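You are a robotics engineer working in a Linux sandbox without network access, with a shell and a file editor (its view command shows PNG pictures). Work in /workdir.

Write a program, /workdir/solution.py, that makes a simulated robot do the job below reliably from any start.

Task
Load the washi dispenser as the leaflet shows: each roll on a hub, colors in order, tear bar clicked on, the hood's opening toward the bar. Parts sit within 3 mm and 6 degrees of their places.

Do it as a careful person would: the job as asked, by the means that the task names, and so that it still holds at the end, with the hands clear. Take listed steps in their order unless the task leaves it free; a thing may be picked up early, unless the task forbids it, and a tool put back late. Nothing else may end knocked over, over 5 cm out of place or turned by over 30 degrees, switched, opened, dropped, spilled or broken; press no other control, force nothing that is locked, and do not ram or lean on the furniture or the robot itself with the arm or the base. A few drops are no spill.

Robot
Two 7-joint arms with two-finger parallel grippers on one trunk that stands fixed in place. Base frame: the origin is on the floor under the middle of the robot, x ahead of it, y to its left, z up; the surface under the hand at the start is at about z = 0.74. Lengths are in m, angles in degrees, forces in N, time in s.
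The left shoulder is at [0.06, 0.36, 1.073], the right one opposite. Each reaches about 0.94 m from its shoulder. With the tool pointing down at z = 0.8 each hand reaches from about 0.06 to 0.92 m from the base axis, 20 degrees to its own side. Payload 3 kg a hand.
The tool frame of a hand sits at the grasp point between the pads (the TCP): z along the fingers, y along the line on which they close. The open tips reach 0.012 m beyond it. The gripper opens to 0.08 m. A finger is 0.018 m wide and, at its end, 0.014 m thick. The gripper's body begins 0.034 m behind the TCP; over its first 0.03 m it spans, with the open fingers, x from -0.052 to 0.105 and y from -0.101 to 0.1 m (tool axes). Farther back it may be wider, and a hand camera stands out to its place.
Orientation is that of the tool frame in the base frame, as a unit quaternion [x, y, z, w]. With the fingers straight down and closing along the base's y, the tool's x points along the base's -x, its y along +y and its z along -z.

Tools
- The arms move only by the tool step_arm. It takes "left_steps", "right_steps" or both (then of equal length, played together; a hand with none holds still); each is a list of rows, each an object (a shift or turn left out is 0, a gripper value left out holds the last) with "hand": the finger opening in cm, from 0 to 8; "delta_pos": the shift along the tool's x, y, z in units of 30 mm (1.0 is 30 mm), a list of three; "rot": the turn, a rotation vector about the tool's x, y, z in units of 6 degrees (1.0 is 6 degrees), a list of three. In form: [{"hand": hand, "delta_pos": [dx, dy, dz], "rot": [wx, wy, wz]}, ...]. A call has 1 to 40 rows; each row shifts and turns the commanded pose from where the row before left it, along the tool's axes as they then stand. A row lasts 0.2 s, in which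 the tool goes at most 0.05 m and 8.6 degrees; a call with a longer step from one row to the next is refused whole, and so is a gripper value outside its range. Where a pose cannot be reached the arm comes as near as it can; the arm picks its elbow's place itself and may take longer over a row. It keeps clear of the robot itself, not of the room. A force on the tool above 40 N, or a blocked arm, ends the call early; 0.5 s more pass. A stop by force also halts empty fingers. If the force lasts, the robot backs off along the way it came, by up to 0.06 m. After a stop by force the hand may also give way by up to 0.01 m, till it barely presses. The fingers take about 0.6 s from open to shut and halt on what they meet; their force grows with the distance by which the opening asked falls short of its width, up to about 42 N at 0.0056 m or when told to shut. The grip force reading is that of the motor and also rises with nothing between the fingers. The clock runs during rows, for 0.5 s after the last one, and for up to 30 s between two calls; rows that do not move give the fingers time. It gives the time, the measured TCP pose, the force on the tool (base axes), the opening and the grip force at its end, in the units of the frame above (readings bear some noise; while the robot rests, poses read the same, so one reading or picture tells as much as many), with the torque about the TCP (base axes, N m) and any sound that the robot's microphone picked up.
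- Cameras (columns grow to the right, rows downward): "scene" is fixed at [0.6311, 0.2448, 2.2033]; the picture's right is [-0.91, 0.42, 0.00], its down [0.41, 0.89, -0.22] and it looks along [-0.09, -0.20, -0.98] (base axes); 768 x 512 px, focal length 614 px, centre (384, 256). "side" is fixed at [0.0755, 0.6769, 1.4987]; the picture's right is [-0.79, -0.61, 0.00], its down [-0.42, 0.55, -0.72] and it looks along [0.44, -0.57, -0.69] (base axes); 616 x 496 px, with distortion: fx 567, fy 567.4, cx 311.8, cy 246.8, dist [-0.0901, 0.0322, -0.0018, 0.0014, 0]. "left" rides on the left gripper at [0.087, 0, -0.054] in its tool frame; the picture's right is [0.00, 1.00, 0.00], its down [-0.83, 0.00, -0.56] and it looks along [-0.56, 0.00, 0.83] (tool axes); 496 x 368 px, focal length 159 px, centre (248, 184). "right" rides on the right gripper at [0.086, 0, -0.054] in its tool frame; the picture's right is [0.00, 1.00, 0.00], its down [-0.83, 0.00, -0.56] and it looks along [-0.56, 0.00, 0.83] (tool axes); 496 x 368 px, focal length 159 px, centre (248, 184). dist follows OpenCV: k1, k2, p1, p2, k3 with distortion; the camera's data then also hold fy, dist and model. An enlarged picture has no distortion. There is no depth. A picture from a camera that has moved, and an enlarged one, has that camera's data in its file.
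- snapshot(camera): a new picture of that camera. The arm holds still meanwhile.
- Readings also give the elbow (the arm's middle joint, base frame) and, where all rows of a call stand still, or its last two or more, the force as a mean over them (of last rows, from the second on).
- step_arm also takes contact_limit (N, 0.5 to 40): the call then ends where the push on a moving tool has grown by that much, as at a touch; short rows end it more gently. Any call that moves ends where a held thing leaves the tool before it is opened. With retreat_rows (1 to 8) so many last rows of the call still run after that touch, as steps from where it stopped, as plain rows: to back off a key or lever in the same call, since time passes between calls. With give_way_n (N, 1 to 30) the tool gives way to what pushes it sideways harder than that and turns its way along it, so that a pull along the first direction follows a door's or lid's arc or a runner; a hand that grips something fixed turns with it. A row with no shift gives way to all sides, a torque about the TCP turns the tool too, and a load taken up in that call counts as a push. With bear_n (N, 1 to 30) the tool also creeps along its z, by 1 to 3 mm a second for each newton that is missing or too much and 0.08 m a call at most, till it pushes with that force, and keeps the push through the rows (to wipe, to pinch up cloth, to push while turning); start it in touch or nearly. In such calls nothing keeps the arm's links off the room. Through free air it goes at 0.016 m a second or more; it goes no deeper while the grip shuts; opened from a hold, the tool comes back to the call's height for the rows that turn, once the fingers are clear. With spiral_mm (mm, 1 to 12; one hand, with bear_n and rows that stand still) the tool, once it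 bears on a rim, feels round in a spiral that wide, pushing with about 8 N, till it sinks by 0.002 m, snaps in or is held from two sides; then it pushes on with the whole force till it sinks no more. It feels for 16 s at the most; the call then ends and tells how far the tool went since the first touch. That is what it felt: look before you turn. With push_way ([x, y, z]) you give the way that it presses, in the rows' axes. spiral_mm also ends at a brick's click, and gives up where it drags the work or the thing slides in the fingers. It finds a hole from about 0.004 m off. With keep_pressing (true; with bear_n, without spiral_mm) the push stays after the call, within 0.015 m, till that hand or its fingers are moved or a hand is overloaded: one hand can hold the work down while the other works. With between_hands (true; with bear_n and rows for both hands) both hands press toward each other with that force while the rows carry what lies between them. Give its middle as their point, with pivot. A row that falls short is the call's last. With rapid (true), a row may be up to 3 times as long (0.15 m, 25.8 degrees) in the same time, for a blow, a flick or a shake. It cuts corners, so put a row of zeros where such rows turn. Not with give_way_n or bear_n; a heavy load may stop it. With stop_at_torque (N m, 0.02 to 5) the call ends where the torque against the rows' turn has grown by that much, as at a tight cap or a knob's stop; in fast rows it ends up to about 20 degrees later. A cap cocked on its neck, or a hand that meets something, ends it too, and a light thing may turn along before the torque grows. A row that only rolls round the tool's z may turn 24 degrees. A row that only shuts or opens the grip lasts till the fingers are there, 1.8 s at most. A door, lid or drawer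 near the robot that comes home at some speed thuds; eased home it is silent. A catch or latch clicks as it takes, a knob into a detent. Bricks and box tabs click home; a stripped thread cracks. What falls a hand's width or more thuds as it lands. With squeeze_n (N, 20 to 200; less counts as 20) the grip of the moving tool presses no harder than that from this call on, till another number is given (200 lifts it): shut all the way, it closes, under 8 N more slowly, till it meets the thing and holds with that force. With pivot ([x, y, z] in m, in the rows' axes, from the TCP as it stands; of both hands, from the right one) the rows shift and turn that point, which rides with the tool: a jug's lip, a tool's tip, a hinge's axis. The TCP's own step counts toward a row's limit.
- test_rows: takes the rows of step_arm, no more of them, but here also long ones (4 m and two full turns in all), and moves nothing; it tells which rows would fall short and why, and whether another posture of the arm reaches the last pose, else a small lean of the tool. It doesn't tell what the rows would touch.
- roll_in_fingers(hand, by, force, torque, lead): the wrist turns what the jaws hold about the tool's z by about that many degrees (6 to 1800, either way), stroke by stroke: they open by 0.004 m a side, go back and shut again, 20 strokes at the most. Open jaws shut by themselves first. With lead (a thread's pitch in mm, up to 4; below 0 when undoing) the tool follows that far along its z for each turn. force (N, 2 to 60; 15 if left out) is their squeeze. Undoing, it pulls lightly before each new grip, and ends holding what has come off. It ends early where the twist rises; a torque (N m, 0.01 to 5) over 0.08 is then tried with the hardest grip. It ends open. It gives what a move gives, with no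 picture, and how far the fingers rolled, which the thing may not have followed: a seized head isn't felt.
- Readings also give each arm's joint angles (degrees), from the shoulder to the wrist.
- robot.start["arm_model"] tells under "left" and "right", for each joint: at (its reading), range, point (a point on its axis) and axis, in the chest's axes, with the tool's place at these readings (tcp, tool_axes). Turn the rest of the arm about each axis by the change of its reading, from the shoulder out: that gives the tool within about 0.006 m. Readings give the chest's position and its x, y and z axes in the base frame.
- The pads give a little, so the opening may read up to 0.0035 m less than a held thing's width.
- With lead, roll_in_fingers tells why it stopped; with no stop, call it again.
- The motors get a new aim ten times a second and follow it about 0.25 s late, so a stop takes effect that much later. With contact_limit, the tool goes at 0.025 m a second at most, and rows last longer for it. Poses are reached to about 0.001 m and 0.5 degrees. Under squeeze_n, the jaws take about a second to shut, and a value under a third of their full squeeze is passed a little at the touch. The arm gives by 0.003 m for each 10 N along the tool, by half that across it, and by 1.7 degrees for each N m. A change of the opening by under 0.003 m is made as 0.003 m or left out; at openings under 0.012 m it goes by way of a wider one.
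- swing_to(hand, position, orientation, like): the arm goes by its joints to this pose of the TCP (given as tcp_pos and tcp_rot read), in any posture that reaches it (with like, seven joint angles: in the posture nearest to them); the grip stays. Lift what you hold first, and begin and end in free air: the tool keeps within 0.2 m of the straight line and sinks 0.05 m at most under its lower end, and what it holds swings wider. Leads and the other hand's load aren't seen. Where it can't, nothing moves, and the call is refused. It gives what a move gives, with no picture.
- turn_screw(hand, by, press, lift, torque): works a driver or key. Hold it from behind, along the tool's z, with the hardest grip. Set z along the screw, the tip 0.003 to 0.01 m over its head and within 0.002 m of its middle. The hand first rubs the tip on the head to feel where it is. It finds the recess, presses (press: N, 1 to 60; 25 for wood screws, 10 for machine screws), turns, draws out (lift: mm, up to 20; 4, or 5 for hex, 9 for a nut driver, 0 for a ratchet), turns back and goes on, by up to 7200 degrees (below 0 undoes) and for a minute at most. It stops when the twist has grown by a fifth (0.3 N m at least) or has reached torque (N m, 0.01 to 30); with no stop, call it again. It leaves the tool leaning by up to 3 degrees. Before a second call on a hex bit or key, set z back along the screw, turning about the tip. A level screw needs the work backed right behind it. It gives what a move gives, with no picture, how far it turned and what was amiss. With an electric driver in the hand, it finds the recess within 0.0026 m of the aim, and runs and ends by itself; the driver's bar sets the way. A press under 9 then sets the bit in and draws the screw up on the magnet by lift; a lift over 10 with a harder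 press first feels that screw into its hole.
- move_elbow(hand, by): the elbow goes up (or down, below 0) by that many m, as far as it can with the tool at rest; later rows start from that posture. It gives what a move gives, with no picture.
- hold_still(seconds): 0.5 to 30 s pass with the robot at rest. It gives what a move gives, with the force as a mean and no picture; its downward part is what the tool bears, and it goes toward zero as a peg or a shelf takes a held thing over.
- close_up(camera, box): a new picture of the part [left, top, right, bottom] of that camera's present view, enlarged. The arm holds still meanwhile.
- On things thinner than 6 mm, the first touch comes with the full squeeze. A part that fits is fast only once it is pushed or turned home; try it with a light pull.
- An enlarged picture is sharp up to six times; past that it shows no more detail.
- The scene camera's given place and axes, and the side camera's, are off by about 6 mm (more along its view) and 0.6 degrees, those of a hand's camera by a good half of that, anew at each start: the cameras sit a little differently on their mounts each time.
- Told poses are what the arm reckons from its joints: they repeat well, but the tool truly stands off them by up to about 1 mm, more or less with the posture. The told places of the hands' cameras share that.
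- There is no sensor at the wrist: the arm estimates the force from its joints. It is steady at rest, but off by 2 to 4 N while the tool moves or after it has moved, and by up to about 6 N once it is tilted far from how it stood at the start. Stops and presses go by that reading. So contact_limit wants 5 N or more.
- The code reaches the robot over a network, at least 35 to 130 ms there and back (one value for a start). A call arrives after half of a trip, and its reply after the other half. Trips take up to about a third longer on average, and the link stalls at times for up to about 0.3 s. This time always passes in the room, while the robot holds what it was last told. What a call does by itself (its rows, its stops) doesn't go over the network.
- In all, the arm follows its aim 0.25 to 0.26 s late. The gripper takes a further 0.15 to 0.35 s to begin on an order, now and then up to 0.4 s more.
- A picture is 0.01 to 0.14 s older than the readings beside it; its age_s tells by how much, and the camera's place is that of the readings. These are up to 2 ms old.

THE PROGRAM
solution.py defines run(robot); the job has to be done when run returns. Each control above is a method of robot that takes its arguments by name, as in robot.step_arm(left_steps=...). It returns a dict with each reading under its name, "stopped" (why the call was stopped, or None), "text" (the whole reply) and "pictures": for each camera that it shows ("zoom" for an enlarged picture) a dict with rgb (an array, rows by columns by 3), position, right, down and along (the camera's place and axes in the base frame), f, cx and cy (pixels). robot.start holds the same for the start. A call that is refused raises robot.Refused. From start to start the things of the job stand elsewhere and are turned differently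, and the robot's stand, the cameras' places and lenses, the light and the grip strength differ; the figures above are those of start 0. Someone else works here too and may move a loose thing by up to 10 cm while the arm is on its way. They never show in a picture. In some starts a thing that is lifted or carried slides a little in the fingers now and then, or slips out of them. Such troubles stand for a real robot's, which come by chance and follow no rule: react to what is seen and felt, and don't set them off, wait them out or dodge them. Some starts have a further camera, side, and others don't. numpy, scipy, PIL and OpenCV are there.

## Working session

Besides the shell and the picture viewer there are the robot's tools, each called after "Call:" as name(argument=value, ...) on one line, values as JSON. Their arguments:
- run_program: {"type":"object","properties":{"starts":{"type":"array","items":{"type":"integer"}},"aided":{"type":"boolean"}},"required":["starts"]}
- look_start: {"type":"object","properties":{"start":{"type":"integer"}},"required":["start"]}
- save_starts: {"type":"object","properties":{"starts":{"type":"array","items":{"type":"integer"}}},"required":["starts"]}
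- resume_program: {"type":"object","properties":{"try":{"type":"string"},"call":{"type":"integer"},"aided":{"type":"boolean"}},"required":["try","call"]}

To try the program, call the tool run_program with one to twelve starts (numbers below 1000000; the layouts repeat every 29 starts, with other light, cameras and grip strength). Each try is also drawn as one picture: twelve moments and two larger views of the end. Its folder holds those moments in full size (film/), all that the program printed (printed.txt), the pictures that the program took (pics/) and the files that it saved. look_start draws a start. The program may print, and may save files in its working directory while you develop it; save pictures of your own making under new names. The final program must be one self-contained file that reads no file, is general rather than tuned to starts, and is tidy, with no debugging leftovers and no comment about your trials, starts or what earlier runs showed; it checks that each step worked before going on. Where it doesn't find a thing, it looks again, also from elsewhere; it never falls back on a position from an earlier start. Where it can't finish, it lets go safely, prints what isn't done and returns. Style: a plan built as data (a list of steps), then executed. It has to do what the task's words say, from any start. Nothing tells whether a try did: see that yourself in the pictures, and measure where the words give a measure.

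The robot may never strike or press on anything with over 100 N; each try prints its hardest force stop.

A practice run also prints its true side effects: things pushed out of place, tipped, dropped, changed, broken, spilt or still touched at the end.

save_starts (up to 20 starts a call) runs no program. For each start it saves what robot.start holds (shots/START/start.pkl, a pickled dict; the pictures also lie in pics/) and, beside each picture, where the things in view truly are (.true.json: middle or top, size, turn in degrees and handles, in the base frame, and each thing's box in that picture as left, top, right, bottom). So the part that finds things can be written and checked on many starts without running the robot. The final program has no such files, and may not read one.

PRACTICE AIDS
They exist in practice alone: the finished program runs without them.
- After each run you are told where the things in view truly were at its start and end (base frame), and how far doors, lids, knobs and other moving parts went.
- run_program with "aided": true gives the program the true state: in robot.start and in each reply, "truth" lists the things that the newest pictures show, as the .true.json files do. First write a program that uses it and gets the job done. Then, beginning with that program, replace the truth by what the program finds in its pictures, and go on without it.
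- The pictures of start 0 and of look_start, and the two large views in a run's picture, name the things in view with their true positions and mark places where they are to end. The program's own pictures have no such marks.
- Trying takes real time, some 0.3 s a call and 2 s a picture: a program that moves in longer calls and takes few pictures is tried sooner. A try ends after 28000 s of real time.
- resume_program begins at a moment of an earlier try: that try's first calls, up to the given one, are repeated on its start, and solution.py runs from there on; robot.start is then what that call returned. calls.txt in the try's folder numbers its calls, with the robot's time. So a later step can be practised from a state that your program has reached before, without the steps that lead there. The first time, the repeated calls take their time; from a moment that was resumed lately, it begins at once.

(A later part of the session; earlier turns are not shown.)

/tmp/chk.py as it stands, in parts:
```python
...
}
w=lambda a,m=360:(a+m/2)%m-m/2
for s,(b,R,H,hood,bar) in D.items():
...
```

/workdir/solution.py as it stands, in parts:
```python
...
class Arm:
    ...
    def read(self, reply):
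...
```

View /tmp/s.png

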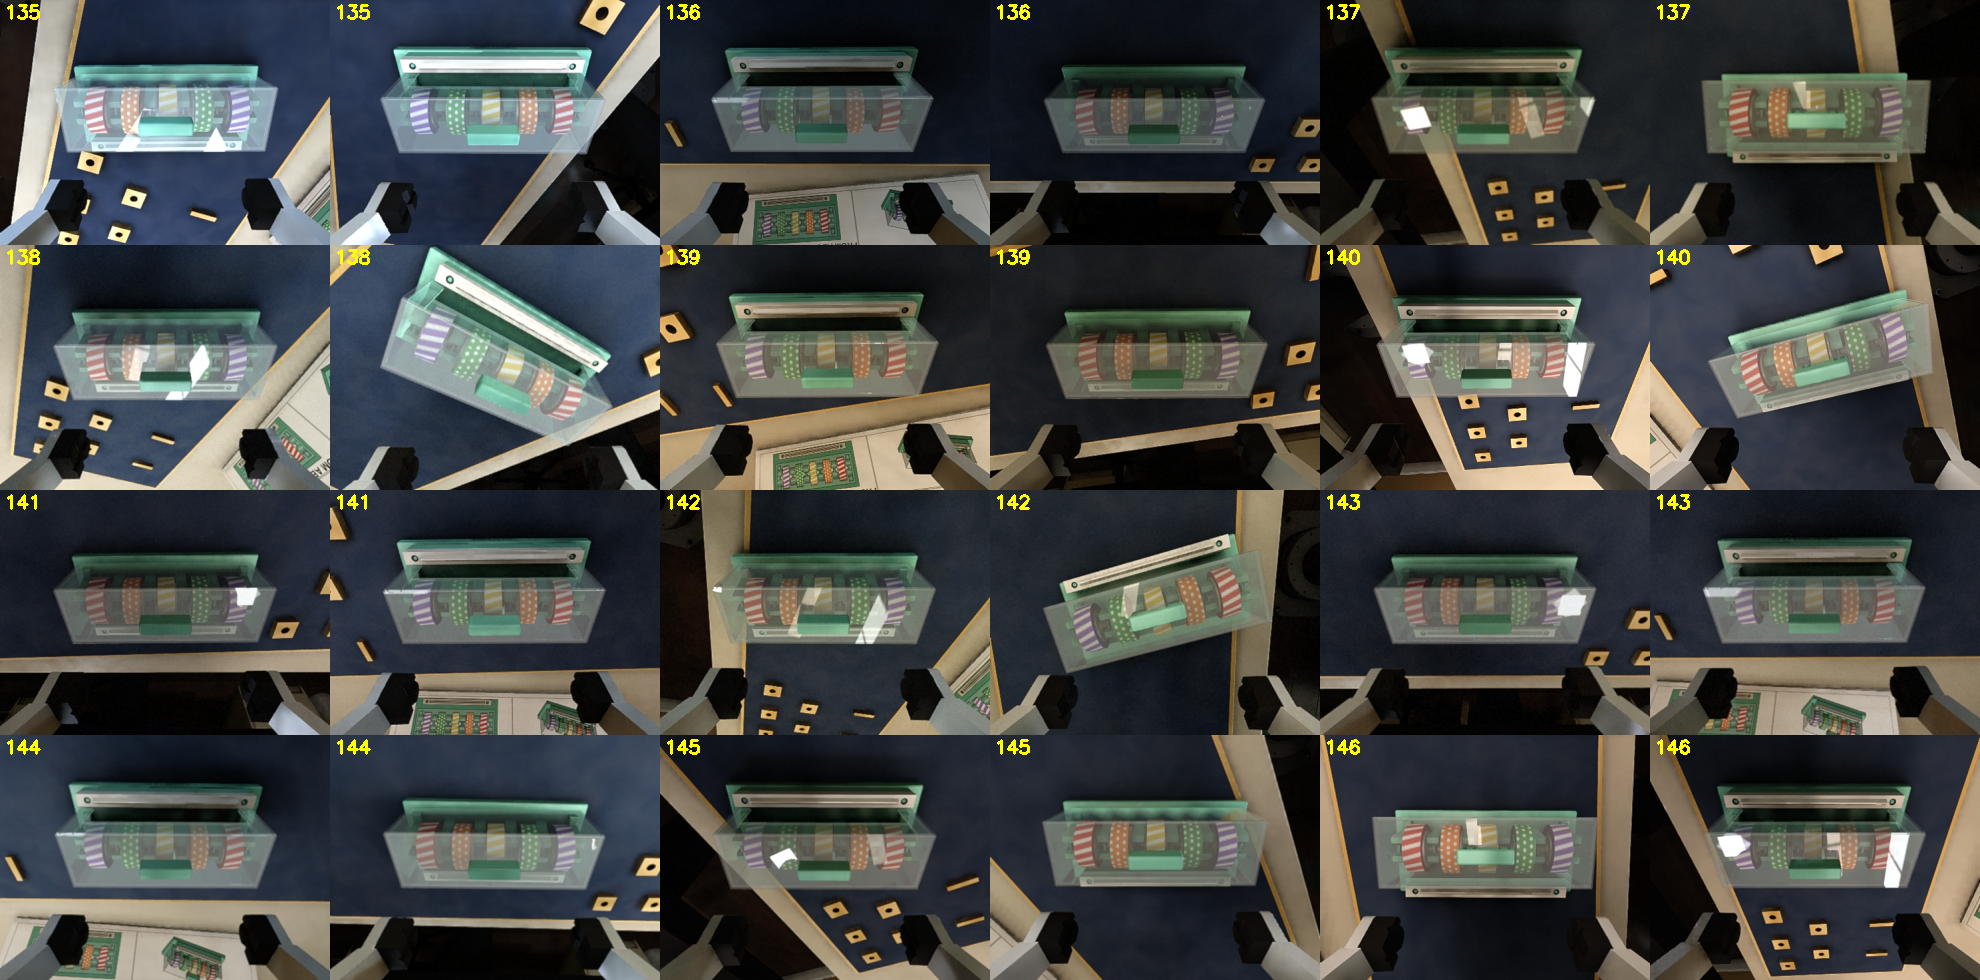

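Call:
run_program(starts=[147,148,149,150,151,152,153,154,155,156,157,158])

```text
start 147: the program ran to its end; ended at 899 s after 689 calls; force stops 0; side effects: none; picture: runs/041_start147/film.png
truly, at the start (base frame, m): dispenser base middle [0.57, 0.029, 0.773], turned 138.0 degrees; tape hub middle [0.439, -0.354, 0.755], turned 13.0 degrees; wide washi roll middle [0.728, -0.012, 0.757], turned -57.0 degrees; tape hub middle [0.625, -0.208, 0.763], turned -121.0 degrees; wide washi roll middle [0.757, 0.156, 0.755], turned 38.0 degrees; tape hub middle [0.555, -0.266, 0.763], turned 116.0 degrees; wide washi roll middle [0.435, 0.3, 0.753], turned 112.0 degrees; tape hub middle [0.534, -0.134, 0.763], turned 20.0 degrees; wide washi roll middle [0.513, 0.438, 0.755], turned -121.0 degrees; tape hub middle [0.721, -0.177, 0.763], turned 172.0 degrees; wide washi roll middle [0.543, 0.246, 0.757], turned 159.0 degrees; dispenser hood middle [0.66, 0.293, 0.785], turned 81.0 degrees; tear bar middle [0.68, -0.195, 0.763], turned -90.0 degrees; dispenser board middle [0.6, 0.05, 0.749], turned -90.0 degrees; dispenser leaflet middle [0.912, 0.101, 0.873], turned -87.0 degrees
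truly, at the end (base frame, m): dispenser base middle [0.571, 0.03, 0.773], turned 138.0 degrees; tape hub middle [0.517, 0.068, 0.789], turned -132.0 degrees; wide washi roll middle [0.614, -0.018, 0.788], turned -132.0 degrees; tape hub middle [0.591, 0.002, 0.789], turned 49.0 degrees; wide washi roll middle [0.59, 0.003, 0.788], turned 49.0 degrees; tape hub middle [0.566, 0.024, 0.789], turned 48.0 degrees; wide washi roll middle [0.566, 0.024, 0.788], turned 48.0 degrees; tape hub middle [0.542, 0.045, 0.789], turned 48.0 degrees; wide washi roll middle [0.542, 0.045, 0.788], turned -132.0 degrees; tape hub middle [0.615, -0.018, 0.789], turned 48.0 degrees; wide washi roll middle [0.517, 0.068, 0.788], turned 48.0 degrees; dispenser hood middle [0.566, 0.025, 0.797], turned 138.0 degrees; tear bar middle [0.596, 0.058, 0.781], turned -42.0 degrees; burnisher middle [0.485, -0.64, 0.752], turned -86.0 degrees; caddy middle [0.635, -0.68, 0.757], turned -90.0 degrees
The dispenser is loaded.

start 148: the program ran to its end; ended at 920 s after 666 calls; force stops 0; side effects: none; picture: runs/041_start148/film.png
truly, at the start (base frame, m): dispenser base middle [0.475, -0.162, 0.773], turned -175.0 degrees; tape hub middle [0.617, -0.258, 0.763], turned -174.0 degrees; wide washi roll middle [0.54, 0.112, 0.757], turned -133.0 degrees; tape hub middle [0.533, -0.449, 0.763], turned -141.0 degrees; wide washi roll middle [0.345, 0.082, 0.756], turned -37.0 degrees; tape hub middle [0.439, -0.507, 0.755], turned -131.0 degrees; wide washi roll middle [0.367, -0.027, 0.757], turned -176.0 degrees; tape hub middle [0.317, -0.306, 0.754], turned -88.0 degrees; wide washi roll middle [0.385, 0.232, 0.757], turned 89.0 degrees; tape hub middle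 [0.442, -0.372, 0.763], turned -151.0 degrees; wide washi roll middle [0.655, 0.104, 0.756], turned -48.0 degrees; dispenser hood middle [0.522, 0.267, 0.785], turned 163.0 degrees; tear bar middle [0.381, -0.492, 0.756], turned -100.0 degrees; dispenser leaflet middle [0.812, -0.114, 0.873], turned -92.0 degrees; dispenser board middle [0.5, -0.1, 0.749], turned -90.0 degrees; burnisher middle [0.385, -0.79, 0.752], turned -86.0 degrees
truly, at the end (base frame, m): dispenser base middle [0.475, -0.161, 0.773], turned -175.0 degrees; tape hub middle [0.539, -0.163, 0.789], turned 95.0 degrees; wide washi roll middle [0.539, -0.163, 0.788], turned 95.0 degrees; tape hub middle [0.508, -0.166, 0.789], turned -85.0 degrees; wide washi roll middle [0.508, -0.166, 0.788], turned -85.0 degrees; tape hub middle [0.443, -0.171, 0.789], turned -85.0 degrees; wide washi roll middle [0.475, -0.169, 0.788], turned 95.0 degrees; tape hub middle [0.411, -0.174, 0.789], turned 95.0 degrees; wide washi roll middle [0.443, -0.171, 0.788], turned 95.0 degrees; tape hub middle [0.475, -0.169, 0.789], turned 95.0 degrees; wide washi roll middle [0.411, -0.174, 0.788], turned 95.0 degrees; dispenser hood middle [0.476, -0.169, 0.797], turned -175.0 degrees; tear bar middle [0.471, -0.124, 0.781], turned -175.0 degrees; caddy middle [0.535, -0.83, 0.757], turned -90.0 degrees; burnisher middle [0.385, -0.79, 0.752], turned -86.0 degrees
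The dispenser is loaded.

start 149: the program ran to its end; ended at 789 s after 600 calls; force stops 0; side effects: none; picture: runs/041_start149/film.png
truly, at the start (base frame, m): dispenser base middle [0.568, -0.021, 0.773], turned -90.0 degrees; tape hub middle [0.654, -0.138, 0.763], turned 179.0 degrees; wide washi roll middle [0.471, -0.094, 0.757], turned -37.0 degrees; tape hub middle [0.515, -0.381, 0.763], turned 6.0 degrees; wide washi roll middle [0.393, 0.294, 0.754], turned 172.0 degrees; tape hub middle [0.455, -0.311, 0.763], turned -23.0 degrees; wide washi roll middle [0.566, 0.297, 0.757], turned -59.0 degrees; tape hub middle [0.555, -0.189, 0.763], turned 94.0 degrees; wide washi roll middle [0.472, 0.349, 0.757], turned 82.0 degrees; tape hub middle [0.581, -0.386, 0.763], turned 16.0 degrees; wide washi roll middle [0.666, 0.0, 0.757], turned -144.0 degrees; dispenser hood middle [0.678, 0.312, 0.784], turned -79.0 degrees; tear bar middle [0.579, -0.32, 0.762], turned -14.0 degrees; dispenser board middle [0.556, -0.021, 0.749], turned -90.0 degrees; burnisher middle [0.435, -0.69, 0.752], turned -86.0 degrees; caddy middle [0.585, -0.73, 0.757], turned -90.0 degrees
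truly, at the end (base frame, m): dispenser base middle [0.568, -0.021, 0.773], turned -90.0 degrees; tape hub middle [0.575, 0.011, 0.789], turned 0.0 degrees; wide washi roll middle [0.576, 0.042, 0.788], turned 0.0 degrees; tape hub middle [0.576, -0.054, 0.789], turned 0.0 degrees; wide washi roll middle [0.575, 0.01, 0.788], turned 0.0 degrees; tape hub middle [0.575, -0.087, 0.789], turned 0.0 degrees; wide washi roll middle [0.576, -0.022, 0.788], turned 180.0 degrees; tape hub middle [0.576, 0.043, 0.789], turned 0.0 degrees; wide washi roll middle [0.576, -0.054, 0.788], turned 180.0 degrees; tape hub middle [0.576, -0.022, 0.789], turned 180.0 degrees; wide washi roll middle [0.575, -0.087, 0.788], turned 180.0 degrees; dispenser hood middle [0.575, -0.022, 0.797], turned -90.0 degrees; tear bar middle [0.531, -0.021, 0.781], turned -90.0 degrees; caddy middle [0.585, -0.73, 0.757], turned -90.0 degrees; burnisher middle [0.435, -0.69, 0.752], turned -86.0 degrees
The dispenser is loaded.

start 150: the program ran to its end; ended at 859 s after 685 calls; force stops 0; side effects: none; picture: runs/041_start150/film.png
truly, at the start (base frame, m): dispenser base middle [0.606, 0.162, 0.773], turned 102.0 degrees; tape hub middle [0.478, 0.105, 0.763], turned -47.0 degrees; wide washi roll middle [0.441, 0.348, 0.755], turned 10.0 degrees; tape hub middle [0.731, -0.127, 0.763], turned 95.0 degrees; wide washi roll middle [0.763, 0.2, 0.754], turned 2.0 degrees; tape hub middle [0.481, -0.296, 0.754], turned 103.0 degrees; wide washi roll middle [0.484, 0.18, 0.757], turned -18.0 degrees; tape hub middle [0.487, -0.114, 0.763], turned -12.0 degrees; wide washi roll middle [0.562, 0.354, 0.757], turned -171.0 degrees; tape hub middle [0.581, -0.257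, 0.763], turned -132.0 degrees; wide washi roll middle [0.571, 0.443, 0.757], turned 103.0 degrees; dispenser hood middle [0.716, 0.386, 0.785], turned 59.0 degrees; tear bar middle [0.68, -0.145, 0.763], turned -90.0 degrees; dispenser board middle [0.6, 0.1, 0.749], turned -90.0 degrees; burnisher middle [0.485, -0.59, 0.752], turned -86.0 degrees
truly, at the end (base frame, m): dispenser base middle [0.606, 0.162, 0.773], turned 102.0 degrees; tape hub middle [0.612, 0.098, 0.789], turned -168.0 degrees; wide washi roll middle [0.612, 0.098, 0.788], turned 12.0 degrees; tape hub middle [0.606, 0.13, 0.789], turned -168.0 degrees; wide washi roll middle [0.606, 0.13, 0.788], turned 12.0 degrees; tape hub middle [0.598, 0.161, 0.789], turned -167.0 degrees; wide washi roll middle [0.598, 0.161, 0.788], turned -167.0 degrees; tape hub middle [0.591, 0.193, 0.789], turned -167.0 degrees; wide washi roll middle [0.591, 0.193, 0.788], turned -167.0 degrees; tape hub middle [0.584, 0.225, 0.789], turned -168.0 degrees; wide washi roll middle [0.585, 0.225, 0.788], turned -168.0 degrees; dispenser hood middle [0.599, 0.161, 0.797], turned 102.0 degrees; tear bar middle [0.642, 0.17, 0.781], turned -78.0 degrees; burnisher middle [0.485, -0.59, 0.752], turned -86.0 degrees; caddy middle [0.635, -0.63, 0.757], turned -90.0 degrees
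put a hub into roll 3: the right arm did not get where it was sent (stopped in row 7 (right hand): the held thing left the tool; the commanded pose is now the measured one)
The dispenser is loaded.

start 151: the program ran to its end; ended at 756 s after 600 calls; force stops 0; side effects: none; picture: runs/041_start151/film.png
truly, at the start (base frame, m): dispenser base middle [0.615, 0.025, 0.773], turned -79.0 degrees; tape hub middle [0.674, -0.193, 0.763], turned -172.0 degrees; wide washi roll middle [0.456, -0.11, 0.757], turned 20.0 degrees; tape hub middle [0.52, -0.393, 0.763], turned 13.0 degrees; wide washi roll middle [0.456, 0.196, 0.757], turned -46.0 degrees; tape hub middle [0.482, -0.291, 0.763], turned -29.0 degrees; wide washi roll middle [0.465, 0.014, 0.757], turned -51.0 degrees; tape hub middle [0.598, -0.183, 0.763], turned -27.0 degrees; wide washi roll middle [0.579, 0.349, 0.757], turned -24.0 degrees; tape hub middle [0.462, -0.238, 0.763], turned 165.0 degrees; wide washi roll middle [0.499, 0.332, 0.757], turned -131.0 degrees; dispenser hood middle [0.668, 0.232, 0.785], turned -89.0 degrees; tear bar middle [0.643, -0.322, 0.762], turned -122.0 degrees; dispenser board middle [0.581, -0.014, 0.749], turned -89.0 degrees
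truly, at the end (base frame, m): dispenser base middle [0.616, 0.025, 0.773], turned -79.0 degrees; tape hub middle [0.618, 0.058, 0.789], turned -169.0 degrees; wide washi roll middle [0.612, 0.09, 0.788], turned 11.0 degrees; tape hub middle [0.624, 0.028, 0.789], turned 11.0 degrees; wide washi roll middle [0.618, 0.058, 0.788], turned 11.0 degrees; tape hub middle [0.63, -0.005, 0.789], turned 11.0 degrees; wide washi roll middle [0.624, 0.027, 0.788], turned 11.0 degrees; tape hub middle [0.612, 0.09, 0.789], turned 11.0 degrees; wide washi roll middle [0.63, -0.005, 0.788], turned 11.0 degrees; tape hub middle [0.636, -0.037, 0.789], turned 11.0 degrees; wide washi roll middle [0.636, -0.037, 0.788], turned -169.0 degrees; dispenser hood middle [0.624, 0.027, 0.797], turned -79.0 degrees; tear bar middle [0.58, 0.018, 0.781], turned -79.0 degrees; burnisher middle [0.485, -0.69, 0.752], turned -86.0 degrees; caddy middle [0.635, -0.73, 0.757], turned -90.0 degrees
The dispenser is loaded.

start 152: the program ran to its end; ended at 728 s after 572 calls; force stops 1, the hardest at 40 N; side effects: none; picture: runs/041_start152/film.png
truly, at the start (base frame, m): dispenser base middle [0.56, 0.027, 0.773], turned 130.0 degrees; tape hub middle [0.491, -0.197, 0.763], turned -157.0 degrees; wide washi roll middle [0.705, 0.011, 0.757], turned 25.0 degrees; tape hub middle [0.504, -0.395, 0.755], turned 6.0 degrees; wide washi roll middle [0.517, 0.246, 0.757], turned 11.0 degrees; tape hub middle [0.647, -0.307, 0.763], turned 126.0 degrees; wide washi roll middle [0.548, 0.388, 0.757], turned 97.0 degrees; tape hub middle [0.598, -0.125, 0.763], turned 26.0 degrees; wide washi roll middle [0.604, 0.203, 0.757], turned 161.0 degrees; tape hub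 middle [0.53, -0.272, 0.763], turned -63.0 degrees; wide washi roll middle [0.458, 0.351, 0.754], turned 116.0 degrees; dispenser hood middle [0.736, 0.335, 0.784], turned -21.0 degrees; tear bar middle [0.698, -0.235, 0.763], turned -90.0 degrees; dispenser board middle [0.62, 0.011, 0.749], turned -90.0 degrees; dispenser leaflet middle [0.914, -0.075, 0.873], turned -92.0 degrees
truly, at the end (base frame, m): dispenser base middle [0.559, 0.027, 0.773], turned 130.0 degrees; tape hub middle [0.595, -0.027, 0.789], turned -140.0 degrees; wide washi roll middle [0.595, -0.027, 0.788], turned 40.0 degrees; tape hub middle [0.511, 0.072, 0.789], turned 40.0 degrees; wide washi roll middle [0.573, -0.002, 0.788], turned -140.0 degrees; tape hub middle [0.574, -0.003, 0.789], turned -140.0 degrees; wide washi roll middle [0.553, 0.022, 0.788], turned 40.0 degrees; tape hub middle [0.553, 0.022, 0.789], turned -140.0 degrees; wide washi roll middle [0.532, 0.047, 0.788], turned -140.0 degrees; tape hub middle [0.532, 0.047, 0.789], turned -140.0 degrees; wide washi roll middle [0.511, 0.072, 0.788], turned -140.0 degrees; dispenser hood middle [0.554, 0.022, 0.797], turned 130.0 degrees; tear bar middle [0.588, 0.05, 0.781], turned -50.0 degrees; burnisher middle [0.485, -0.69, 0.752], turned -86.0 degrees; caddy middle [0.635, -0.73, 0.757], turned -90.0 degrees
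The dispenser is loaded.

start 153: the program ran to its end; ended at 735 s after 563 calls; force stops 0; side effects: none; picture: runs/041_start153/film.png
truly, at the start (base frame, m): dispenser base middle [0.515, -0.168, 0.773], turned -170.0 degrees; tape hub middle [0.765, -0.278, 0.754], turned 3.0 degrees; wide washi roll middle [0.611, 0.058, 0.757], turned -117.0 degrees; tape hub middle [0.542, -0.479, 0.763], turned -163.0 degrees; wide washi roll middle [0.469, -0.017, 0.757], turned -54.0 degrees; tape hub middle [0.517, -0.371, 0.763], turned 135.0 degrees; wide washi roll middle [0.455, 0.127, 0.757], turned 12.0 degrees; tape hub middle [0.453, -0.339, 0.763], turned 99.0 degrees; wide washi roll middle [0.725, -0.024, 0.757], turned -175.0 degrees; tape hub middle [0.621, -0.472, 0.763], turned 82.0 degrees; wide washi roll middle [0.438, 0.261, 0.754], turned -88.0 degrees; dispenser hood middle [0.567, 0.303, 0.782], turned -174.0 degrees; tear bar middle [0.678, -0.384, 0.763], turned 81.0 degrees; dispenser board middle [0.6, -0.1, 0.749], turned -90.0 degrees; burnisher middle [0.485, -0.79, 0.752], turned -86.0 degrees; dispenser leaflet middle [0.886, -0.013, 0.873], turned -93.0 degrees
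truly, at the end (base frame, m): dispenser base middle [0.515, -0.17, 0.773], turned -170.0 degrees; tape hub middle [0.452, -0.19, 0.789], turned 100.0 degrees; wide washi roll middle [0.579, -0.167, 0.788], turned -80.0 degrees; tape hub middle [0.484, -0.184, 0.789], turned -80.0 degrees; wide washi roll middle [0.548, -0.173, 0.788], turned -80.0 degrees; tape hub middle [0.548, -0.172, 0.789], turned -80.0 degrees; wide washi roll middle [0.516, -0.178, 0.788], turned -79.0 degrees; tape hub middle [0.516, -0.178, 0.789], turned 101.0 degrees; wide washi roll middle [0.484, -0.184, 0.788], turned 101.0 degrees; tape hub middle [0.579, -0.166, 0.789], turned -80.0 degrees; wide washi roll middle [0.451, -0.191, 0.788], turned -80.0 degrees; dispenser hood middle [0.516, -0.179, 0.797], turned -170.0 degrees; tear bar middle [0.508, -0.134, 0.781], turned -170.0 degrees; burnisher middle [0.485, -0.79, 0.752], turned -86.0 degrees; caddy middle [0.635, -0.83, 0.757], turned -90.0 degrees
The dispenser is loaded.

start 154: the program ran to its end; ended at 848 s after 624 calls; force stops 0; side effects: none; picture: runs/041_start154/film.png
truly, at the start (base frame, m): dispenser base middle [0.399, 0.013, 0.773], turned -90.0 degrees; tape hub middle [0.243, -0.273, 0.763], turned -115.0 degrees; wide washi roll middle [0.544, 0.039, 0.755], turned -84.0 degrees; tape hub middle [0.356, -0.32, 0.763], turned 157.0 degrees; wide washi roll middle [0.515, -0.082, 0.757], turned -142.0 degrees; tape hub middle [0.527, -0.27, 0.763], turned -156.0 degrees; wide washi roll middle [0.4, 0.306, 0.757], turned -52.0 degrees; tape hub middle [0.251, 0.004, 0.763], turned 80.0 degrees; wide washi roll middle [0.281, 0.086, 0.757], turned -138.0 degrees; tape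 hub middle [0.312, -0.257, 0.763], turned 146.0 degrees; wide washi roll middle [0.253, 0.346, 0.757], turned 75.0 degrees; dispenser hood middle [0.437, 0.188, 0.785], turned -7.0 degrees; tear bar middle [0.468, -0.232, 0.763], turned -90.0 degrees; dispenser board middle [0.387, 0.013, 0.749], turned -90.0 degrees; dispenser leaflet middle [0.698, 0.019, 0.873], turned -91.0 degrees
truly, at the end (base frame, m): dispenser base middle [0.401, 0.013, 0.773], turned -90.0 degrees; tape hub middle [0.41, -0.051, 0.789], turned 0.0 degrees; wide washi roll middle [0.408, 0.077, 0.788], turned 1.0 degrees; tape hub middle [0.409, 0.013, 0.789], turned 1.0 degrees; wide washi roll middle [0.408, 0.044, 0.788], turned -180.0 degrees; tape hub middle [0.408, 0.078, 0.789], turned -179.0 degrees; wide washi roll middle [0.409, 0.013, 0.788], turned -179.0 degrees; tape hub middle [0.409, 0.045, 0.789], turned 0.0 degrees; wide washi roll middle [0.409, -0.02, 0.788], turned -180.0 degrees; tape hub middle [0.409, -0.02, 0.789], turned -180.0 degrees; wide washi roll middle [0.41, -0.052, 0.788], turned 0.0 degrees; dispenser hood middle [0.408, 0.013, 0.797], turned -89.0 degrees; tear bar middle [0.364, 0.013, 0.781], turned -89.0 degrees; caddy middle [0.435, -0.73, 0.757], turned -90.0 degrees; burnisher middle [0.285, -0.69, 0.752], turned -86.0 degrees
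The dispenser is loaded.

start 155: the program ran to its end; ended at 778 s after 603 calls; force stops 0; side effects: none; picture: runs/041_start155/film.png
truly, at the start (base frame, m): dispenser base middle [0.624, 0.016, 0.773], turned 171.0 degrees; tape hub middle [0.569, -0.098, 0.763], turned -9.0 degrees; wide washi roll middle [0.452, 0.033, 0.757], turned -92.0 degrees; tape hub middle [0.498, -0.322, 0.763], turned 121.0 degrees; wide washi roll middle [0.479, 0.234, 0.757], turned -15.0 degrees; tape hub middle [0.578, -0.317, 0.763], turned -139.0 degrees; wide washi roll middle [0.557, 0.345, 0.757], turned -166.0 degrees; tape hub middle [0.452, 0.095, 0.763], turned 164.0 degrees; wide washi roll middle [0.602, 0.238, 0.757], turned -47.0 degrees; tape hub middle [0.615, -0.234, 0.763], turned -19.0 degrees; wide washi roll middle [0.628, 0.41, 0.757], turned 175.0 degrees; dispenser hood middle [0.689, 0.28, 0.785], turned -90.0 degrees; tear bar middle [0.739, -0.265, 0.755], turned -118.0 degrees; dispenser board middle [0.598, 0.036, 0.749], turned -90.0 degrees; dispenser leaflet middle [0.894, 0.125, 0.873], turned -84.0 degrees; burnisher middle [0.485, -0.64, 0.752], turned -86.0 degrees
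truly, at the end (base frame, m): dispenser base middle [0.623, 0.014, 0.773], turned 172.0 degrees; tape hub middle [0.622, 0.006, 0.789], turned 82.0 degrees; wide washi roll middle [0.685, -0.003, 0.788], turned -98.0 degrees; tape hub middle [0.59, 0.011, 0.789], turned -98.0 degrees; wide washi roll middle [0.654, 0.002, 0.788], turned -99.0 degrees; tape hub middle [0.558, 0.015, 0.789], turned -99.0 degrees; wide washi roll middle [0.622, 0.006, 0.788], turned -98.0 degrees; tape hub middle [0.686, -0.003, 0.789], turned -98.0 degrees; wide washi roll middle [0.59, 0.011, 0.788], turned -98.0 degrees; tape hub middle [0.654, 0.002, 0.789], turned -99.0 degrees; wide washi roll middle [0.557, 0.015, 0.788], turned -99.0 degrees; dispenser hood middle [0.622, 0.007, 0.797], turned 172.0 degrees; tear bar middle [0.629, 0.051, 0.781], turned -8.0 degrees; burnisher middle [0.485, -0.64, 0.752], turned -86.0 degrees; caddy middle [0.635, -0.68, 0.757], turned -90.0 degrees
The dispenser is loaded.

start 156: the program ran to its end; ended at 755 s after 618 calls; force stops 0; side effects: none; picture: runs/041_start156/film.png
truly, at the start (base frame, m): dispenser base middle [0.572, 0.011, 0.773], turned -89.0 degrees; tape hub middle [0.429, -0.159, 0.763], turned -109.0 degrees; wide washi roll middle [0.704, -0.01, 0.757], turned 2.0 degrees; tape hub middle [0.428, -0.37, 0.763], turned -54.0 degrees; wide washi roll middle [0.491, 0.365, 0.757], turned -169.0 degrees; tape hub middle [0.694, -0.289, 0.763], turned -27.0 degrees; wide washi roll middle [0.537, 0.249, 0.757], turned 23.0 degrees; tape hub middle [0.434, -0.015, 0.763], turned -176.0 degrees; wide washi roll middle [0.446, 0.057, 0.757], turned 39.0 degrees; tape hub middle [0.6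, -0.252, 0.763], turned 38.0 degrees; wide washi roll middle [0.675, 0.103, 0.757], turned 35.0 degrees; dispenser hood middle [0.707, 0.354, 0.783], turned 153.0 degrees; tear bar middle [0.645, -0.233, 0.763], turned -89.0 degrees; dispenser board middle [0.56, 0.01, 0.749], turned -89.0 degrees
truly, at the end (base frame, m): dispenser base middle [0.571, 0.01, 0.773], turned -89.0 degrees; tape hub middle [0.58, -0.054, 0.789], turned -179.0 degrees; wide washi roll middle [0.577, 0.074, 0.788], turned 1.0 degrees; tape hub middle [0.58, -0.022, 0.789], turned 1.0 degrees; wide washi roll middle [0.579, 0.043, 0.788], turned 1.0 degrees; tape hub middle [0.577, 0.075, 0.789], turned 1.0 degrees; wide washi roll middle [0.579, 0.01, 0.788], turned 1.0 degrees; tape hub middle [0.579, 0.011, 0.789], turned -179.0 degrees; wide washi roll middle [0.58, -0.023, 0.788], turned 1.0 degrees; tape hub middle [0.578, 0.044, 0.789], turned -179.0 degrees; wide washi roll middle [0.58, -0.055, 0.788], turned 1.0 degrees; dispenser hood middle [0.578, 0.011, 0.797], turned -89.0 degrees; tear bar middle [0.534, 0.01, 0.781], turned -89.0 degrees; caddy middle [0.585, -0.73, 0.757], turned -90.0 degrees; burnisher middle [0.435, -0.69, 0.752], turned -86.0 degrees
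put the hood on: the left arm did not get where it was sent (stopped in row 6 (left hand): the held thing left the tool; the commanded pose is now the measured one)
The dispenser is loaded.

start 157: the program ran to its end; ended at 950 s after 680 calls; force stops 0; side effects: none; picture: runs/041_start157/film.png
truly, at the start (base frame, m): dispenser base middle [0.587, -0.053, 0.773], turned -175.0 degrees; tape hub middle [0.836, -0.142, 0.755], turned -94.0 degrees; wide washi roll middle [0.756, -0.07, 0.757], turned -159.0 degrees; tape hub middle [0.528, -0.389, 0.763], turned -137.0 degrees; wide washi roll middle [0.551, -0.144, 0.757], turned -88.0 degrees; tape hub middle [0.687, -0.337, 0.763], turned -32.0 degrees; wide washi roll middle [0.667, 0.209, 0.757], turned 123.0 degrees; tape hub middle [0.473, -0.238, 0.755], turned 48.0 degrees; wide washi roll middle [0.495, 0.221, 0.754], turned -52.0 degrees; tape hub middle [0.659, -0.403, 0.763], turned 17.0 degrees; wide washi roll middle [0.516, 0.125, 0.757], turned 122.0 degrees; dispenser hood middle [0.756, 0.086, 0.785], turned 79.0 degrees; tear bar middle [0.73, -0.355, 0.763], turned -90.0 degrees; dispenser board middle [0.652, -0.11, 0.749], turned -90.0 degrees; dispenser leaflet middle [0.954, -0.068, 0.873], turned -92.0 degrees
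truly, at the end (base frame, m): dispenser base middle [0.587, -0.054, 0.773], turned -175.0 degrees; tape hub middle [0.523, -0.067, 0.789], turned 95.0 degrees; wide washi roll middle [0.651, -0.056, 0.788], turned 95.0 degrees; tape hub middle [0.587, -0.062, 0.789], turned 95.0 degrees; wide washi roll middle [0.619, -0.058, 0.788], turned -84.0 degrees; tape hub middle [0.652, -0.056, 0.789], turned 95.0 degrees; wide washi roll middle [0.587, -0.062, 0.788], turned 95.0 degrees; tape hub middle [0.555, -0.064, 0.789], turned 95.0 degrees; wide washi roll middle [0.554, -0.064, 0.788], turned 95.0 degrees; tape hub middle [0.62, -0.058, 0.789], turned 95.0 degrees; wide washi roll middle [0.522, -0.067, 0.788], turned 95.0 degrees; dispenser hood middle [0.587, -0.062, 0.797], turned -175.0 degrees; tear bar middle [0.584, -0.017, 0.781], turned 5.0 degrees; burnisher middle [0.535, -0.79, 0.752], turned -86.0 degrees; caddy middle [0.685, -0.83, 0.757], turned -90.0 degrees
The dispenser is loaded.

start 158: the program ran to its end; ended at 876 s after 664 calls; force stops 0; side effects: none; picture: runs/041_start158/film.png
truly, at the start (base frame, m): dispenser base middle [0.56, 0.038, 0.773], turned -76.0 degrees; tape hub middle [0.765, -0.208, 0.754], turned 14.0 degrees; wide washi roll middle [0.442, 0.208, 0.755], turned 57.0 degrees; tape hub middle [0.457, -0.301, 0.763], turned 26.0 degrees; wide washi roll middle [0.742, 0.161, 0.757], turned -92.0 degrees; tape hub middle [0.633, -0.208, 0.763], turned 49.0 degrees; wide washi roll middle [0.607, 0.263, 0.757], turned 114.0 degrees; tape hub middle [0.728, -0.029, 0.763], turned -120.0 degrees; wide washi roll middle [0.442, 0.339, 0.755], turned 112.0 degrees; tape hub middle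 [0.513, -0.222, 0.763], turned -117.0 degrees; wide washi roll middle [0.588, 0.426, 0.757], turned -167.0 degrees; dispenser hood middle [0.708, 0.323, 0.785], turned -77.0 degrees; tear bar middle [0.636, -0.281, 0.755], turned -170.0 degrees; dispenser board middle [0.6, 0.05, 0.749], turned -90.0 degrees; dispenser leaflet middle [0.907, 0.115, 0.873], turned -97.0 degrees; burnisher middle [0.485, -0.64, 0.752], turned -86.0 degrees
truly, at the end (base frame, m): dispenser base middle [0.558, 0.037, 0.773], turned -77.0 degrees; tape hub middle [0.581, -0.024, 0.789], turned 13.0 degrees; wide washi roll middle [0.55, 0.103, 0.788], turned -166.0 degrees; tape hub middle [0.573, 0.008, 0.789], turned -166.0 degrees; wide washi roll middle [0.559, 0.07, 0.788], turned -167.0 degrees; tape hub middle [0.567, 0.039, 0.789], turned 13.0 degrees; wide washi roll middle [0.566, 0.039, 0.788], turned -167.0 degrees; tape hub middle [0.559, 0.07, 0.789], turned 13.0 degrees; wide washi roll middle [0.573, 0.008, 0.788], turned -166.0 degrees; tape hub middle [0.551, 0.102, 0.789], turned -166.0 degrees; wide washi roll middle [0.581, -0.024, 0.788], turned -167.0 degrees; dispenser hood middle [0.566, 0.039, 0.797], turned -76.0 degrees; tear bar middle [0.522, 0.029, 0.781], turned 104.0 degrees; burnisher middle [0.485, -0.64, 0.752], turned -86.0 degrees; caddy middle [0.635, -0.68, 0.757], turned -90.0 degrees
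click the tear bar on: the tear bar is not where it was
The dispenser is loaded.
```

```bash
cd /workdir; python - <<'E'
s=open('/tmp/chk.py').read()
a=s.index('D={'); b=s.index('w=lambda')
new='''D={
147:((571,30,138),[(614,-18,-132),(590,3,49),(566,24,48),(542,45,-132),(517,68,48)],[(517,68),(591,2),(566,24),(542,45),(615,-18)],(566,25,138),(596,58,-42)),
148:((475,-161,-175),[(539,-163,95),(508,-166,-85),(475,-169,95),(443,-171,95),(411,-174,95)],[(539,-163),(508,-166),(443,-171),(411,-174),(475,-169)],(476,-169,-175),(471,-124,-175)),
149:((568,-21,-90),[(576,42,0),(575,10,0),(576,-22,180),(576,-54,180),(575,-87,180)],[(575,11),(576,-54),(575,-87),(576,43),(576,-22)],(575,-22,-90),(531,-21,-90)),
150:((606,162,102),[(612,98,12),(606,130,12),(598,161,-167),(591,193,-167),(585,225,-168)],[(612,98),(606,130),(598,161),(591,193),(584,225)],(599,161,102),(642,170,-78)),
151:((616,25,-79),[(612,90,11),(618,58,11),(624,27,11),(630,-5,11),(636,-37,-169)],[(618,58),(624,28),(630,-5),(612,90),(636,-37)],(624,27,-79),(580,18,-79)),
152:((559,27,130),[(595,-27,40),(573,-2,-140),(553,22,40),(532,47,-140),(511,72,-140)],[(595,-27),(511,72),(574,-3),(553,22),(532,47)],(554,22,130),(588,50,-50)),
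153:((515,-170,-170),[(579,-167,-80),(548,-173,-80),(516,-178,-79),(484,-184,101),(451,-191,-80)],[(452,-190),(484,-184),(548,-172),(516,-178),(579,-166)],(516,-179,-170),(508,-134,-170)),
154:((401,13,-90),[(408,77,1),(408,44,-180),(409,13,-179),(409,-20,-180),(410,-52,0)],[(410,-51),(409,13),(408,78),(409,45),(409,-20)],(408,13,-89),(364,13,-89)),
155:((623,14,172),[(685,-3,-98),(654,2,-99),(622,6,-98),(590,11,-98),(557,15,-99)],[(622,6),(590,11),(558,15),(686,-3),(654,2)],(622,7,172),(629,51,-8)),
156:((571,10,-89),[(577,74,1),(579,43,1),(579,10,1),(580,-23,1),(580,-55,1)],[(580,-54),(580,-22),(577,75),(579,11),(578,44)],(578,11,-89),(534,10,-89)),
157:((587,-54,-175),[(651,-56,95),(619,-58,-84),(587,-62,95),(554,-64,95),(522,-67,95)],[(523,-67),(587,-62),(652,-56),(555,-64),(620,-58)],(587,-62,-175),(584,-17,5)),
158:((558,37,-77),[(550,103,-166),(559,70,-167),(566,39,-167),(573,8,-166),(581,-24,-167)],[(581,-24),(573,8),(567,39),(559,70),(551,102)],(566,39,-76),(522,29,104)),
}
'''
exec(s[:a]+new+s[b:])
import glob,cv2,numpy as np
ims=[]
for s in range(147,159):
    P=sorted(p for p in glob.glob(f'runs/041_start{s}/pics/*.png') if 'zoom' in p)
    for p in P[-2:]:
        im=cv2.resize(cv2.imread(p),(300,222),interpolation=cv2.INTER_AREA); cv2.putText(im,str(s),(4,18),0,.6,(0,255,255),2); ims.append(im)
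cv2.imwrite('/tmp/s.png',np.vstack([np.hstack(ims[i:i+6]) for i in range(0,24,6)]))
E
cmp solution.py runs/041_start158/solution.py && cmp solution.py dev/final_040.py && echo same-file; grep -i -n -E "stop|force" runs/041_start152/calls.txt | head -5
```

```text
147 rolls 1.7 mm/1 deg  hubs 2.0  hood 1.2/0  bar 0.6/0
148 rolls 1.6 mm/0 deg  hubs 1.6  hood 0.3/0  bar 0.8/0
149 rolls 2.1 mm/0 deg  hubs 1.5  hood 1.6/0  bar 0.0/0
150 rolls 2.0 mm/1 deg  hubs 2.0  hood 1.2/0  bar 0.4/0
151 rolls 0.6 mm/0 deg  hubs 1.4  hood 0.4/0  bar 0.3/0
152 rolls 1.4 mm/0 deg  hubs 1.2  hood 1.3/0  bar 1.0/0
153 rolls 2.1 mm/1 deg  hubs 1.7  hood 1.0/0  bar 0.7/0
154 rolls 2.0 mm/1 deg  hubs 1.4  hood 1.2/1  bar 0.0/1
155 rolls 1.3 mm/1 deg  hubs 0.7  hood 1.1/0  bar 0.9/0
156 rolls 1.6 mm/0 deg  hubs 1.5  hood 1.5/0  bar 0.6/0
157 rolls 1.8 mm/1 deg  hubs 1.3  hood 0.7/0  bar 0.3/0
158 rolls 1.5 mm/1 deg  hubs 1.0  hood 0.2/1  bar 0.3/1
same-file
```

View /tmp/s.png

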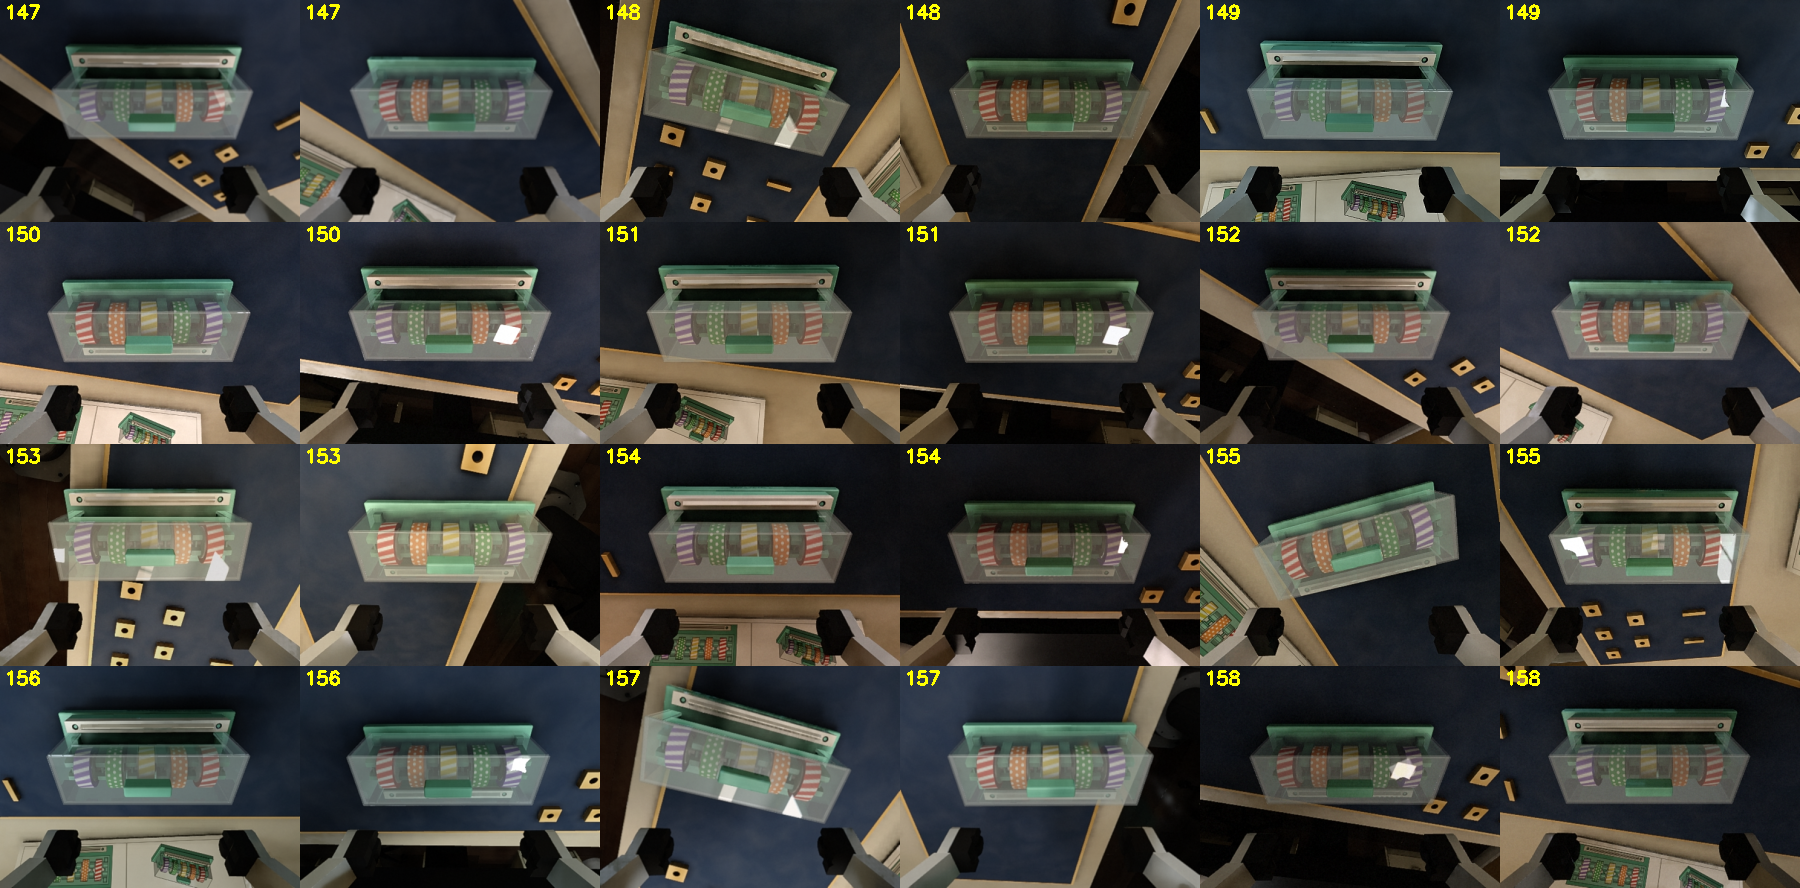

